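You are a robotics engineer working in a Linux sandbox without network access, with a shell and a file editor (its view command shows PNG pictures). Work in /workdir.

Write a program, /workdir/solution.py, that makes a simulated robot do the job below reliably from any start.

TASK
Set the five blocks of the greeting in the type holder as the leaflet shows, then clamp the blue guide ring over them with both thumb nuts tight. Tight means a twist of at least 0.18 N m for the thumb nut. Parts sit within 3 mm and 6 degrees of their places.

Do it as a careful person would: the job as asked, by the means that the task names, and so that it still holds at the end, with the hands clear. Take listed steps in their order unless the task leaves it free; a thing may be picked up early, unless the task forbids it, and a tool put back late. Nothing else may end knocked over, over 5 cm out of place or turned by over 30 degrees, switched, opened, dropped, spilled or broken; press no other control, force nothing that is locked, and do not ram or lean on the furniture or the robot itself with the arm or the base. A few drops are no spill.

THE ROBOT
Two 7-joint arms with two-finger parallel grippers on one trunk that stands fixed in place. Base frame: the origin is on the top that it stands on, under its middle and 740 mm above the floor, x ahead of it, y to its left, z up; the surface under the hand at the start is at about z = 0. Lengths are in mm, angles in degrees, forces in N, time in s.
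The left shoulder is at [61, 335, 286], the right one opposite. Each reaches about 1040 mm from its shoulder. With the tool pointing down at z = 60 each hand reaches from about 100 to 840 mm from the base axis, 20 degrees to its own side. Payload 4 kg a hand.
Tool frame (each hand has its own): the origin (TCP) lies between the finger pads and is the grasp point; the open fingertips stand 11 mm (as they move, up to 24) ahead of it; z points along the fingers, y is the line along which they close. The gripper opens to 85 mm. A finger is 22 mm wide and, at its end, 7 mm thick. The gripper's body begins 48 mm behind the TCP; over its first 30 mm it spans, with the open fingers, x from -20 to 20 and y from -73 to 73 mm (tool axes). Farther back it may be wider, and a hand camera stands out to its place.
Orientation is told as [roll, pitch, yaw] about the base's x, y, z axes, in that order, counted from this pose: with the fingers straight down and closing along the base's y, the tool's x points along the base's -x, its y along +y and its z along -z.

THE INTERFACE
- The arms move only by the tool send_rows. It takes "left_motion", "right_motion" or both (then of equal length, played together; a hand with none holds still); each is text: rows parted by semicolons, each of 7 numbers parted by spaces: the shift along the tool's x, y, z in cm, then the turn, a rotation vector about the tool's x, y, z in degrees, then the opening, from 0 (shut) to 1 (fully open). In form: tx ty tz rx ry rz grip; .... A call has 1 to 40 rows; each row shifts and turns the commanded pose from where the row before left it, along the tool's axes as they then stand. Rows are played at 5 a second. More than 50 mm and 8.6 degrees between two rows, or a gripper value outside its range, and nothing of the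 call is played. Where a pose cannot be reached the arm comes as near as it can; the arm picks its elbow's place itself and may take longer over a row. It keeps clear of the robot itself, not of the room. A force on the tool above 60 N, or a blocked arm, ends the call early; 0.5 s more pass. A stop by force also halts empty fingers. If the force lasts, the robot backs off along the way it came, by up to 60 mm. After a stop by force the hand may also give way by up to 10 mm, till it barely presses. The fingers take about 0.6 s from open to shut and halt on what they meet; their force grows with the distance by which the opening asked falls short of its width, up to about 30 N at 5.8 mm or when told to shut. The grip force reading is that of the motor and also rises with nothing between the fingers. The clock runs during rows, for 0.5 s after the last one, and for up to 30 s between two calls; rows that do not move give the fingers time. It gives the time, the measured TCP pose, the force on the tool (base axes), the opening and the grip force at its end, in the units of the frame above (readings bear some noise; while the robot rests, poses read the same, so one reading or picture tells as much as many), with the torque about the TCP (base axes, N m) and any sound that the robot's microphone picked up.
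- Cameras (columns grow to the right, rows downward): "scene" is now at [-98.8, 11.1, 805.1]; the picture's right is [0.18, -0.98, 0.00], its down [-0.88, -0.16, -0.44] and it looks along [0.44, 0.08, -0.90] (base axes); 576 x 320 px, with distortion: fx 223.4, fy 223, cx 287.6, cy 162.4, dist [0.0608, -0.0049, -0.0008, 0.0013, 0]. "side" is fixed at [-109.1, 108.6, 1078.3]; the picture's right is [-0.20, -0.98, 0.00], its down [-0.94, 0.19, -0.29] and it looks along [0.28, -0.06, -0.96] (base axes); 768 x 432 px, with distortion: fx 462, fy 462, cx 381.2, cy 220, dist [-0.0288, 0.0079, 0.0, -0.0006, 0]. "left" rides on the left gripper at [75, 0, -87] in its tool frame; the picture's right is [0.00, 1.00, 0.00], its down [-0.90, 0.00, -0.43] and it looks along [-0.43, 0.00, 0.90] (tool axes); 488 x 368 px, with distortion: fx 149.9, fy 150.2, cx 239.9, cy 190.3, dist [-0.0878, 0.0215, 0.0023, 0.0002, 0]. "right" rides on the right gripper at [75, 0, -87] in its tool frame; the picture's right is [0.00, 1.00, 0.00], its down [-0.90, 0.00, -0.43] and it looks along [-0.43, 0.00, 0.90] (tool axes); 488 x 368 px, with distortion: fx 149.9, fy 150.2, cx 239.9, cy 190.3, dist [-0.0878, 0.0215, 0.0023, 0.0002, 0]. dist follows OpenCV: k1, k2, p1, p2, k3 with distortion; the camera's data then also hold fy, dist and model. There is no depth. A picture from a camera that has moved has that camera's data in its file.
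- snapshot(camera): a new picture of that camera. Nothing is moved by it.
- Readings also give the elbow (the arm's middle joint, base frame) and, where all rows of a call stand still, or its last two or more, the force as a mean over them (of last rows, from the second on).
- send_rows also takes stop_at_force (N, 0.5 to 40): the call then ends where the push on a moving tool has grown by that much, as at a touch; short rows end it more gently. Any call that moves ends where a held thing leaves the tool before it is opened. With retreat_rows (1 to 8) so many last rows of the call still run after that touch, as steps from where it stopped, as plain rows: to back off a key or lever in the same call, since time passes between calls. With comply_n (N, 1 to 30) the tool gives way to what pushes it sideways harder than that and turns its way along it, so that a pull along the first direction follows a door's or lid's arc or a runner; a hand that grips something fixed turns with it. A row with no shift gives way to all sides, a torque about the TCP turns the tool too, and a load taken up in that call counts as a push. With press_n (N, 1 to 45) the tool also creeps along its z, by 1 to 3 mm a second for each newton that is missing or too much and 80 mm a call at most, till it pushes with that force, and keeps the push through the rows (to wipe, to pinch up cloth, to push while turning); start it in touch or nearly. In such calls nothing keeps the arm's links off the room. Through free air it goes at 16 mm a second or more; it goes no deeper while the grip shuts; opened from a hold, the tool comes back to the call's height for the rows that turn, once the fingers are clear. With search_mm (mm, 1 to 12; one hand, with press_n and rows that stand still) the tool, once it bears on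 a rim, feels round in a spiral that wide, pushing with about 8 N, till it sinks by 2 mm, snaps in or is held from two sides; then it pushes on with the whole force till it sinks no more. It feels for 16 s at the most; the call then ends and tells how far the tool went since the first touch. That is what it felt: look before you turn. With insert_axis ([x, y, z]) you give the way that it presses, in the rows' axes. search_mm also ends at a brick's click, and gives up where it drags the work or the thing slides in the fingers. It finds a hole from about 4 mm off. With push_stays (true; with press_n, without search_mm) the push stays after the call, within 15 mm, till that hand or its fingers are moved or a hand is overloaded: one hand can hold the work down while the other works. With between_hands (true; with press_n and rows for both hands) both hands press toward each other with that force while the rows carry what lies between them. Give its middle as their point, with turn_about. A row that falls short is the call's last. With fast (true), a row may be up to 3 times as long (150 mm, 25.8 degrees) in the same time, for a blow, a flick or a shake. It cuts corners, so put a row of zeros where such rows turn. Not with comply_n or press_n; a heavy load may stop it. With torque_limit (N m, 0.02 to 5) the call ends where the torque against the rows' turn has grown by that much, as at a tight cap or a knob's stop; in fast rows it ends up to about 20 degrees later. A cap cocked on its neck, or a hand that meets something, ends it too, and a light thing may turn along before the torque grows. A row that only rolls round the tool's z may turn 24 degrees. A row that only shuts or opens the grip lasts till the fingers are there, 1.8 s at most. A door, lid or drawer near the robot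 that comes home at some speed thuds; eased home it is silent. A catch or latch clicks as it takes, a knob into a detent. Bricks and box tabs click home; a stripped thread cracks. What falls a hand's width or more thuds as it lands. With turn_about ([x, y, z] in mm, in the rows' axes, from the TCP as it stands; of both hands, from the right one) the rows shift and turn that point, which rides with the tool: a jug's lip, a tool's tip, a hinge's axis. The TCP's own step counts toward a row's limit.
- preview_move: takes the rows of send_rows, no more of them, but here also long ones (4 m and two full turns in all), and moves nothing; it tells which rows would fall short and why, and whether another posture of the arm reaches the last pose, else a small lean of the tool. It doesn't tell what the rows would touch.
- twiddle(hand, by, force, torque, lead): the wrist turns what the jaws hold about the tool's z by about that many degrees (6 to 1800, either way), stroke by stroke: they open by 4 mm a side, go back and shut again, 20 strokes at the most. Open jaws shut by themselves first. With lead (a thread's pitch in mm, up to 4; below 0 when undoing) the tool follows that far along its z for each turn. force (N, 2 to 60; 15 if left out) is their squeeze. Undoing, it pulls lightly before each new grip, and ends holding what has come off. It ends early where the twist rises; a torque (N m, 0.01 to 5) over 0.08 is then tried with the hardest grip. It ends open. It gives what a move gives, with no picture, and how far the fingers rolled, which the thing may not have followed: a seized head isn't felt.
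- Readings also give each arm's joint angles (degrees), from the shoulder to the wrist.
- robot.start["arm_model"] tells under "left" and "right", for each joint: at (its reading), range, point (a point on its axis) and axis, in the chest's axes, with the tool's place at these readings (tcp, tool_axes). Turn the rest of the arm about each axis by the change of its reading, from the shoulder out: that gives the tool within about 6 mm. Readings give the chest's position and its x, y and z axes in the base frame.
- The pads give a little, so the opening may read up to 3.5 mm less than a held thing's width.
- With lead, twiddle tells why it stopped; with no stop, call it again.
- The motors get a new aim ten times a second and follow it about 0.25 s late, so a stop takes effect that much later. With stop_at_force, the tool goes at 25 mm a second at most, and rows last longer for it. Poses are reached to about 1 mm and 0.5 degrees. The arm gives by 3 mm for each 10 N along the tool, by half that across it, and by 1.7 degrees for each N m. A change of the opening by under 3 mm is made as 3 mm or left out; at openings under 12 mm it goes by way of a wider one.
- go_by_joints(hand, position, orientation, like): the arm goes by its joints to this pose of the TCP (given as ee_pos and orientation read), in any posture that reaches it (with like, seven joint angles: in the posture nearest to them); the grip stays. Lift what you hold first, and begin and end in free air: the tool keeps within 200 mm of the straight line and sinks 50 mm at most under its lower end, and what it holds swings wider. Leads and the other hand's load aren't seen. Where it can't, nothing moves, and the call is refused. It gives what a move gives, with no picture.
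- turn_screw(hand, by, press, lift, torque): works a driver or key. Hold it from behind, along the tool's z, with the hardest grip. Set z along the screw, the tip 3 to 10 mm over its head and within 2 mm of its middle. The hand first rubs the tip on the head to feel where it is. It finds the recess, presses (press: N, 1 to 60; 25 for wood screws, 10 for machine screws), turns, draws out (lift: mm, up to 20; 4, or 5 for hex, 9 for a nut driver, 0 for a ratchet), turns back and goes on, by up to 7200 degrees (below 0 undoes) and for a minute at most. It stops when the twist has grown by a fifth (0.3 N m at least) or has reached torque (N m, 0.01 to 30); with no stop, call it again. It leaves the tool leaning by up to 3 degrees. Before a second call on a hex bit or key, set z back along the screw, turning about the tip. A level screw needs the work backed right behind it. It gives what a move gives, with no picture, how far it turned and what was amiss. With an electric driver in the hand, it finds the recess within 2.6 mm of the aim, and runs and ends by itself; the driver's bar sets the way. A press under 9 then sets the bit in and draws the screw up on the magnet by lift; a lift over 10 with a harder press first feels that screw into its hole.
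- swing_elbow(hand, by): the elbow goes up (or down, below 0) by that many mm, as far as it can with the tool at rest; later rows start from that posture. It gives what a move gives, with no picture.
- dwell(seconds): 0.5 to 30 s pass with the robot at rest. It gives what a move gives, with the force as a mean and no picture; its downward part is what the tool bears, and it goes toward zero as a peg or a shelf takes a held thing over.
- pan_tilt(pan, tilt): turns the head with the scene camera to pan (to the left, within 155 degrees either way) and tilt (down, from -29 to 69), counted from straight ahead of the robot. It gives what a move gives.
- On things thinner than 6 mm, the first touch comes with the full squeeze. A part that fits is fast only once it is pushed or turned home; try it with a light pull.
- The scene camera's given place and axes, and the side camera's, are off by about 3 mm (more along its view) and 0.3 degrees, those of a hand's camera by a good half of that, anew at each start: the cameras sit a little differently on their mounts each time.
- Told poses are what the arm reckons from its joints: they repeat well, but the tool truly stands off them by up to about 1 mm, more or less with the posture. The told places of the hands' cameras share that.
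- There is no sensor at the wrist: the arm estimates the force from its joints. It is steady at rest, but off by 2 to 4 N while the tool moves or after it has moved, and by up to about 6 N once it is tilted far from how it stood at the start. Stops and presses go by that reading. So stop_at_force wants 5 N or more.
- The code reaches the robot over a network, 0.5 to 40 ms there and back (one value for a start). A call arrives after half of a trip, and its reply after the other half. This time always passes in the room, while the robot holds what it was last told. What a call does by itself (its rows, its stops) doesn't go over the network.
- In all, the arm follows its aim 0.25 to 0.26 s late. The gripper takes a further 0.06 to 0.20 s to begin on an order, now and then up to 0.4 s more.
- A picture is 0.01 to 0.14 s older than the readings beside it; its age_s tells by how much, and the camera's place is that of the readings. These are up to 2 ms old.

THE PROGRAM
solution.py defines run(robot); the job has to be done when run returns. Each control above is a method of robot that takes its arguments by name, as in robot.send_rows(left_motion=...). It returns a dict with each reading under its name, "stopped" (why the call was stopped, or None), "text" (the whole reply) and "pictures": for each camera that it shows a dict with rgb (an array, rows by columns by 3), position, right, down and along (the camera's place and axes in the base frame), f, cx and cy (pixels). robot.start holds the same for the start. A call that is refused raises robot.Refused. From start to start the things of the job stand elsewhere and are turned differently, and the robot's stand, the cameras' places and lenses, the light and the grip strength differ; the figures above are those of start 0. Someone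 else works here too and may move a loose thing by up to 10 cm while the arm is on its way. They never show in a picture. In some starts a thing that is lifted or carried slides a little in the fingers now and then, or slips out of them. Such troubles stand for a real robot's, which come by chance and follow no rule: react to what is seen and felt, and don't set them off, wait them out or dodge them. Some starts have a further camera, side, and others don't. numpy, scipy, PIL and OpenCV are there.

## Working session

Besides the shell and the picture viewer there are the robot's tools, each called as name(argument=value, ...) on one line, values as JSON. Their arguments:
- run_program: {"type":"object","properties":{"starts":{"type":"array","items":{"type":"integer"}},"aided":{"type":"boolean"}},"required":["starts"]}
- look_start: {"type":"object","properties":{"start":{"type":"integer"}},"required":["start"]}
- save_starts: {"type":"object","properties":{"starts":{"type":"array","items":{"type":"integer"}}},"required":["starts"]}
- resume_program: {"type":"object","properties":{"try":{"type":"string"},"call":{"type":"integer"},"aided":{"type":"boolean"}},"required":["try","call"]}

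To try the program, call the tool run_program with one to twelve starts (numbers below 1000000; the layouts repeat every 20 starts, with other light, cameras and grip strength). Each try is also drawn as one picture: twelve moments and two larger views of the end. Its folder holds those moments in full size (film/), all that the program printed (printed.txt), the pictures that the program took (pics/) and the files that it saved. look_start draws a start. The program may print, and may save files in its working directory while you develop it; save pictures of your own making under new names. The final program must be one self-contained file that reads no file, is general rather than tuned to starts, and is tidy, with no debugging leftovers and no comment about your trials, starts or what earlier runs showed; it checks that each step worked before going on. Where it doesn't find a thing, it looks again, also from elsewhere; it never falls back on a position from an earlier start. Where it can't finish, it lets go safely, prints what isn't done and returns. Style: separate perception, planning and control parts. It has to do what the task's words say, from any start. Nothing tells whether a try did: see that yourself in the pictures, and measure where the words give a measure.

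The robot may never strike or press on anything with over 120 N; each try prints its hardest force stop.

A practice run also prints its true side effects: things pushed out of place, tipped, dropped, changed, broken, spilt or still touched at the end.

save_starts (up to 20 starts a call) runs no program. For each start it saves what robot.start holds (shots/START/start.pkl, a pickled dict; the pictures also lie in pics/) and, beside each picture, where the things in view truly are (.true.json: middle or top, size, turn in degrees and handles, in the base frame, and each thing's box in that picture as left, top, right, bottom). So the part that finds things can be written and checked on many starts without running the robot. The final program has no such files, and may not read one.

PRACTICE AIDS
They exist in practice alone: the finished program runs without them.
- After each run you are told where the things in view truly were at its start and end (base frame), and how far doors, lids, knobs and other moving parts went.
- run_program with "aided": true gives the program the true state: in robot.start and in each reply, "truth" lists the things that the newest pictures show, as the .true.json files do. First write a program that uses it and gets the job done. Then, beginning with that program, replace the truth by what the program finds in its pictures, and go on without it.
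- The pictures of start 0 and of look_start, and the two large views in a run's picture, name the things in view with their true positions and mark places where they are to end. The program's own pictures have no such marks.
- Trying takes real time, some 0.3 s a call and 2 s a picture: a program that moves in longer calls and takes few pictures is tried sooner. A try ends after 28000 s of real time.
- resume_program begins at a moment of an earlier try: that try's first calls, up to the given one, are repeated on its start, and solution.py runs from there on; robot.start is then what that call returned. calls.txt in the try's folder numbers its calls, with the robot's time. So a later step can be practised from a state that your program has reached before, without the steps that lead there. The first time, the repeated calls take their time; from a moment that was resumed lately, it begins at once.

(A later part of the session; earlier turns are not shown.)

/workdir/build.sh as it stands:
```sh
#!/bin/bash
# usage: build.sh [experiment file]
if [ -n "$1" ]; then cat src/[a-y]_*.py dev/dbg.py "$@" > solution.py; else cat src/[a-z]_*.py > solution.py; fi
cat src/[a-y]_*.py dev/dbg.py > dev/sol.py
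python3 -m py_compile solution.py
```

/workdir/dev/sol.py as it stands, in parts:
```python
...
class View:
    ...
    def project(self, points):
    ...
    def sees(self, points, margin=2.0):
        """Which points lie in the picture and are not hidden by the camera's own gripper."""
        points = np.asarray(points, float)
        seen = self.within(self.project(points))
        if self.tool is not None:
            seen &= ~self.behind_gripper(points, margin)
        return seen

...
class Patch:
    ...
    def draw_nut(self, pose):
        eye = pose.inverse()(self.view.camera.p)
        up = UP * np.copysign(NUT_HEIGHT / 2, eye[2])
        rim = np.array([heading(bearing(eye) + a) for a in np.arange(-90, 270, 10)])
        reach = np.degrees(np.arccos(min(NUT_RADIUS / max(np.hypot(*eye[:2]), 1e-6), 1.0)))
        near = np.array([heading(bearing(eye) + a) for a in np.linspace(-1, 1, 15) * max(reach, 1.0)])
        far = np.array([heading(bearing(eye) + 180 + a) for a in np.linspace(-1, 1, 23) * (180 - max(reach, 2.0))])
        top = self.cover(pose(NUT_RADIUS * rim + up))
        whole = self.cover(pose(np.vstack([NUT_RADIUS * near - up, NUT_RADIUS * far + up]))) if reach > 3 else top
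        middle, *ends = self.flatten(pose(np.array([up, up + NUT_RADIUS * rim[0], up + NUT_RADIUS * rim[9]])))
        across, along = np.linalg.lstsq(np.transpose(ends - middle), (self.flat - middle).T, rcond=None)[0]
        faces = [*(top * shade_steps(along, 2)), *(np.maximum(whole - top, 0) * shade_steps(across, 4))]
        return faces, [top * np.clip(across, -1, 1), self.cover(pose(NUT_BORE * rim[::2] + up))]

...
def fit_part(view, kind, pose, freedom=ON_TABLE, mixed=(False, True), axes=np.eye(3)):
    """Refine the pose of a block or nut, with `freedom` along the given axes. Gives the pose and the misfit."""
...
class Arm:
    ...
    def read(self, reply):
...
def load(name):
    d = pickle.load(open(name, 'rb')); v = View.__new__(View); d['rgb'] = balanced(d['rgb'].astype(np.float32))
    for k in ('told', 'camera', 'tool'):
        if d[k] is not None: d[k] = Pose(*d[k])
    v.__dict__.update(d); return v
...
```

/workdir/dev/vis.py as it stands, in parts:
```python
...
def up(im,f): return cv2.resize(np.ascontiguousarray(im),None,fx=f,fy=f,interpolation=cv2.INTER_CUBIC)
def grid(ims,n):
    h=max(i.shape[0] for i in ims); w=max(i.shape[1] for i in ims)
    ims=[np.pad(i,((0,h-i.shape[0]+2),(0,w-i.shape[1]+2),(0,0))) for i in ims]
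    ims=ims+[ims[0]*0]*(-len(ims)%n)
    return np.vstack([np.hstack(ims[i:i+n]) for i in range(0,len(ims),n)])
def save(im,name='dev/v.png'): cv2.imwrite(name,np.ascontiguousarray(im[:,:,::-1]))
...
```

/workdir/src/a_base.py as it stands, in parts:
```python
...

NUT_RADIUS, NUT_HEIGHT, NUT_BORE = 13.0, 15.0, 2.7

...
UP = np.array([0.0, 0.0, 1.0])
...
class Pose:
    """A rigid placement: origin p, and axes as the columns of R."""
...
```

View /workdir/dev/v.png

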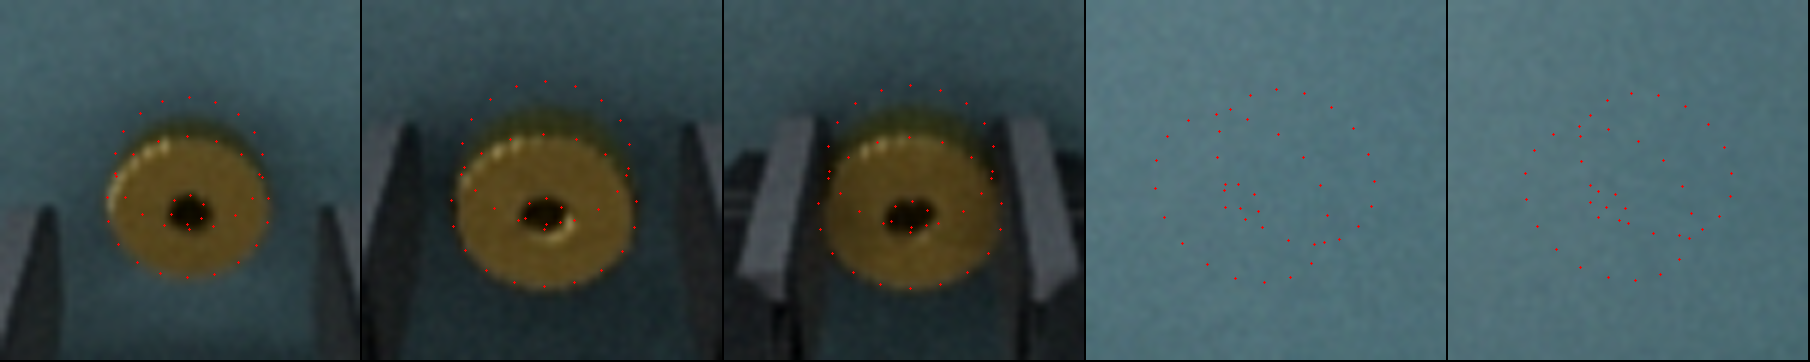

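```bash
cd /workdir; cat > dev/t3.py <<'EOF'
from sol import *
from vis import save, up, grid, L
import glob
ims=[]
def crop(rgb,u,r=28,f=6):
    u=np.round(u).astype(int); p=np.pad(np.clip(rgb*1.5,0,255).astype(np.uint8),((r,r),(r,r),(0,0)))
    return up(p[u[1]:u[1]+2*r,u[0]:u[0]+2*r],f)
C=[]
for f in glob.glob('runs/0*_start0/*.pkl'):
    try: v=load(f)
    except Exception as e: continue
    if not hasattr(v,'camera'): continue
    for c in ([391,19,7.5],[425,-51,7.5]):
        d=v.camera.p-c
        if v.tool is not None and v.sees(np.array([c]))[0] and 'runs/007' not in f: C.append((np.linalg.norm(d),np.degrees(np.arctan2(np.hypot(*d[:2]),d[2])),f,c))
C=[c for c in sorted(C) if c[1]>50][:6]
for d,a,f,c in C:
    v=load(f); print(d,a,f); ims.append(crop(v.rgb,v.project(np.array(c))))
for f,c in (('nut_tw02',[264,49,38]),('nut_hover0',[264,49,55]),('nut_down0',[264,49,45]),('nut_up',[391,19,62])):
    v=load(f'runs/007_start0/{f}.pkl'); ims.append(crop(v.rgb,v.project(np.array(c,float))))
for f in glob.glob('runs/007_start0/gl_*.pkl'):
    v=load(f); c=np.array([264,49,38.]); d=v.camera.p-c
    if v.sees(c[None])[0] and np.linalg.norm(d)<190: print(f,np.linalg.norm(d)); ims.append(crop(v.rgb,v.project(c)))
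save(grid(ims,5))
EOF
python3 dev/t3.py
```

```text
180.07247389069477 50.45644101855648 runs/005_start0/day_shut.pkl
180.10093089223025 50.463914956726406 runs/005_start0/day_pre.pkl
243.11665920717599 62.95319296007592 runs/005_start0/w85.pkl
245.55935125185485 61.79732329962884 runs/005_start0/w70.pkl
246.7209354716377 50.6604721501969 runs/005_start0/cal3.pkl
247.45460529018547 61.16381233995202 runs/005_start0/w54.pkl
runs/007_start0/gl_day2.pkl 177.0112563666295
```

View /workdir/dev/v.png

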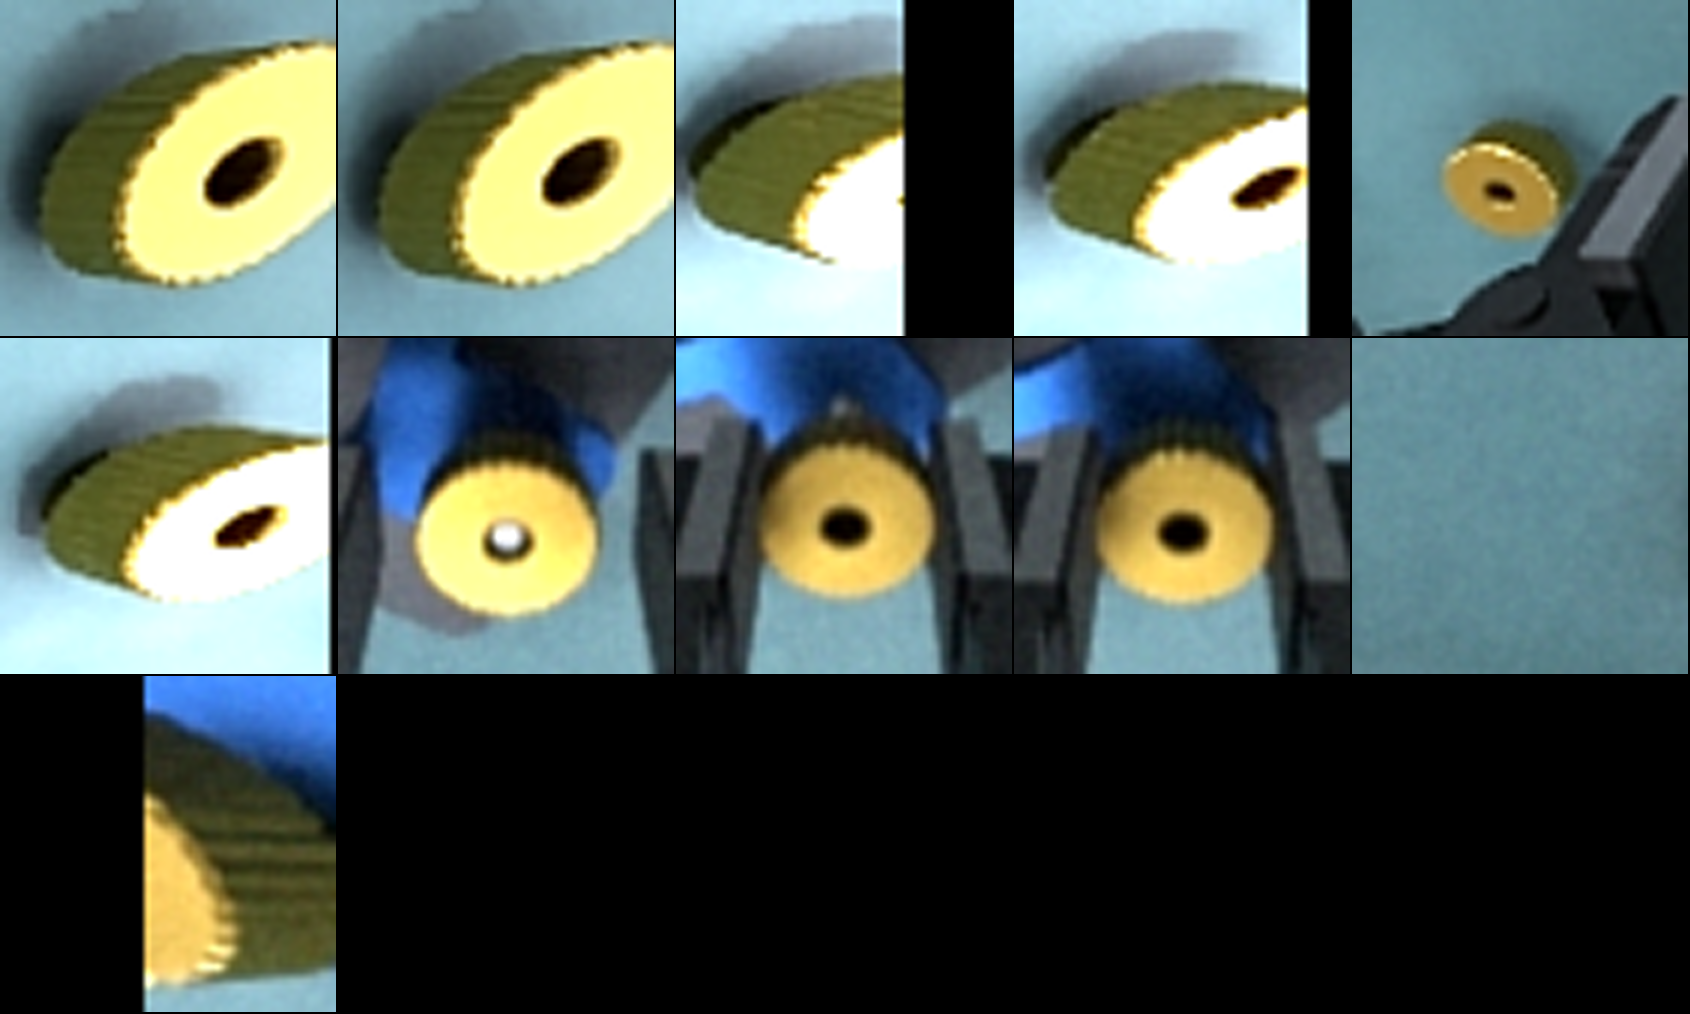

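```bash
cd /workdir; python3 - <<'EOF'
s=open('src/c_block.py').read()
s=s.replace('''        up = UP * np.copysign(NUT_HEIGHT / 2, eye[2])
''','''        up, down = UP * NUT_HEIGHT / 2, UP * (NUT_HEIGHT / 2 - NUT_HEAD)
''').replace("NUT_RADIUS * near - up","NUT_RADIUS * near + down")
open('src/c_block.py','w').write(s)
s=open('src/a_base.py').read()
s=s.replace("NUT_RADIUS, NUT_HEIGHT, NUT_BORE = 13.0, 15.0, 2.7","NUT_RADIUS, NUT_HEIGHT, NUT_HEAD, NUT_BORE = 12.8, 15.0, 9.0, 3.3")
open('src/a_base.py','w').write(s)
EOF
./build.sh dev/exp7.py; cat > dev/t2.py <<'EOF'
import sol
from sol import *
F=np.array([30,30,.02,.02,.02,.02])
V=[(load(f),c) for f,c in (('runs/007_start0/nut_top.pkl',[425,-51,7.5]),('runs/007_start0/nut_pre.pkl',[425,-51,7.5]),('runs/005_start0/day_shut.pkl',[391,19,7.5]),('runs/005_start0/cal3.pkl',[391,19,7.5]))]
for R,H,B in ((12.8,8,3.3),(12.8,9,3.3),(12.8,10,3.3),(12.8,11,3.3),(12.5,9,3.3),(13,9,3.3),(13.2,9,3.3),(12.8,9,3.0),(12.8,9,3.6),(12.8,9,3.9)):
    sol.NUT_RADIUS,sol.NUT_HEAD,sol.NUT_BORE=R,H,B
    print(R,H,B,[(np.round(P.p[:2],1).tolist(),round(m,3)) for P,m in (fit_part(v,'nut',Pose(c),F,mixed=(False,False,True)) for v,c in V)])
EOF
python3 dev/t2.py
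```

```text
12.8 8 3.3 [([423.6, -49.9], 0.075), ([423.3, -50.2], 0.085), ([391.4, 18.9], 0.061), ([390.2, 18.0], 0.088)]
12.8 9 3.3 [([423.6, -49.9], 0.078), ([423.4, -50.2], 0.088), ([391.4, 18.9], 0.06), ([390.3, 18.0], 0.088)]
12.8 10 3.3 [([423.6, -49.9], 0.083), ([423.4, -50.2], 0.094), ([391.4, 18.9], 0.062), ([390.4, 18.0], 0.094)]
12.8 11 3.3 [([423.6, -49.9], 0.088), ([423.4, -50.2], 0.101), ([391.4, 18.9], 0.066), ([390.4, 18.0], 0.103)]
12.5 9 3.3 [([423.8, -49.8], 0.093), ([423.5, -50.1], 0.097), ([391.4, 18.8], 0.058), ([390.4, 18.0], 0.106)]
13 9 3.3 [([423.5, -49.9], 0.072), ([423.3, -50.2], 0.09), ([391.4, 18.9], 0.078), ([390.3, 18.1], 0.08)]
13.2 9 3.3 [([423.4, -49.9], 0.073), ([423.2, -50.2], 0.1), ([391.4, 18.9], 0.102), ([390.3, 18.1], 0.075)]
12.8 9 3.0 [([423.6, -49.9], 0.08), ([423.3, -50.2], 0.086), ([391.4, 18.9], 0.068), ([390.3, 18.0], 0.087)]
12.8 9 3.6 [([423.6, -49.9], 0.079), ([423.4, -50.2], 0.092), ([391.4, 18.9], 0.061), ([390.3, 18.0], 0.09)]
12.8 9 3.9 [([423.6, -49.9], 0.081), ([423.4, -50.1], 0.097), ([391.4, 18.9], 0.069), ([390.3, 18.0], 0.093)]
```

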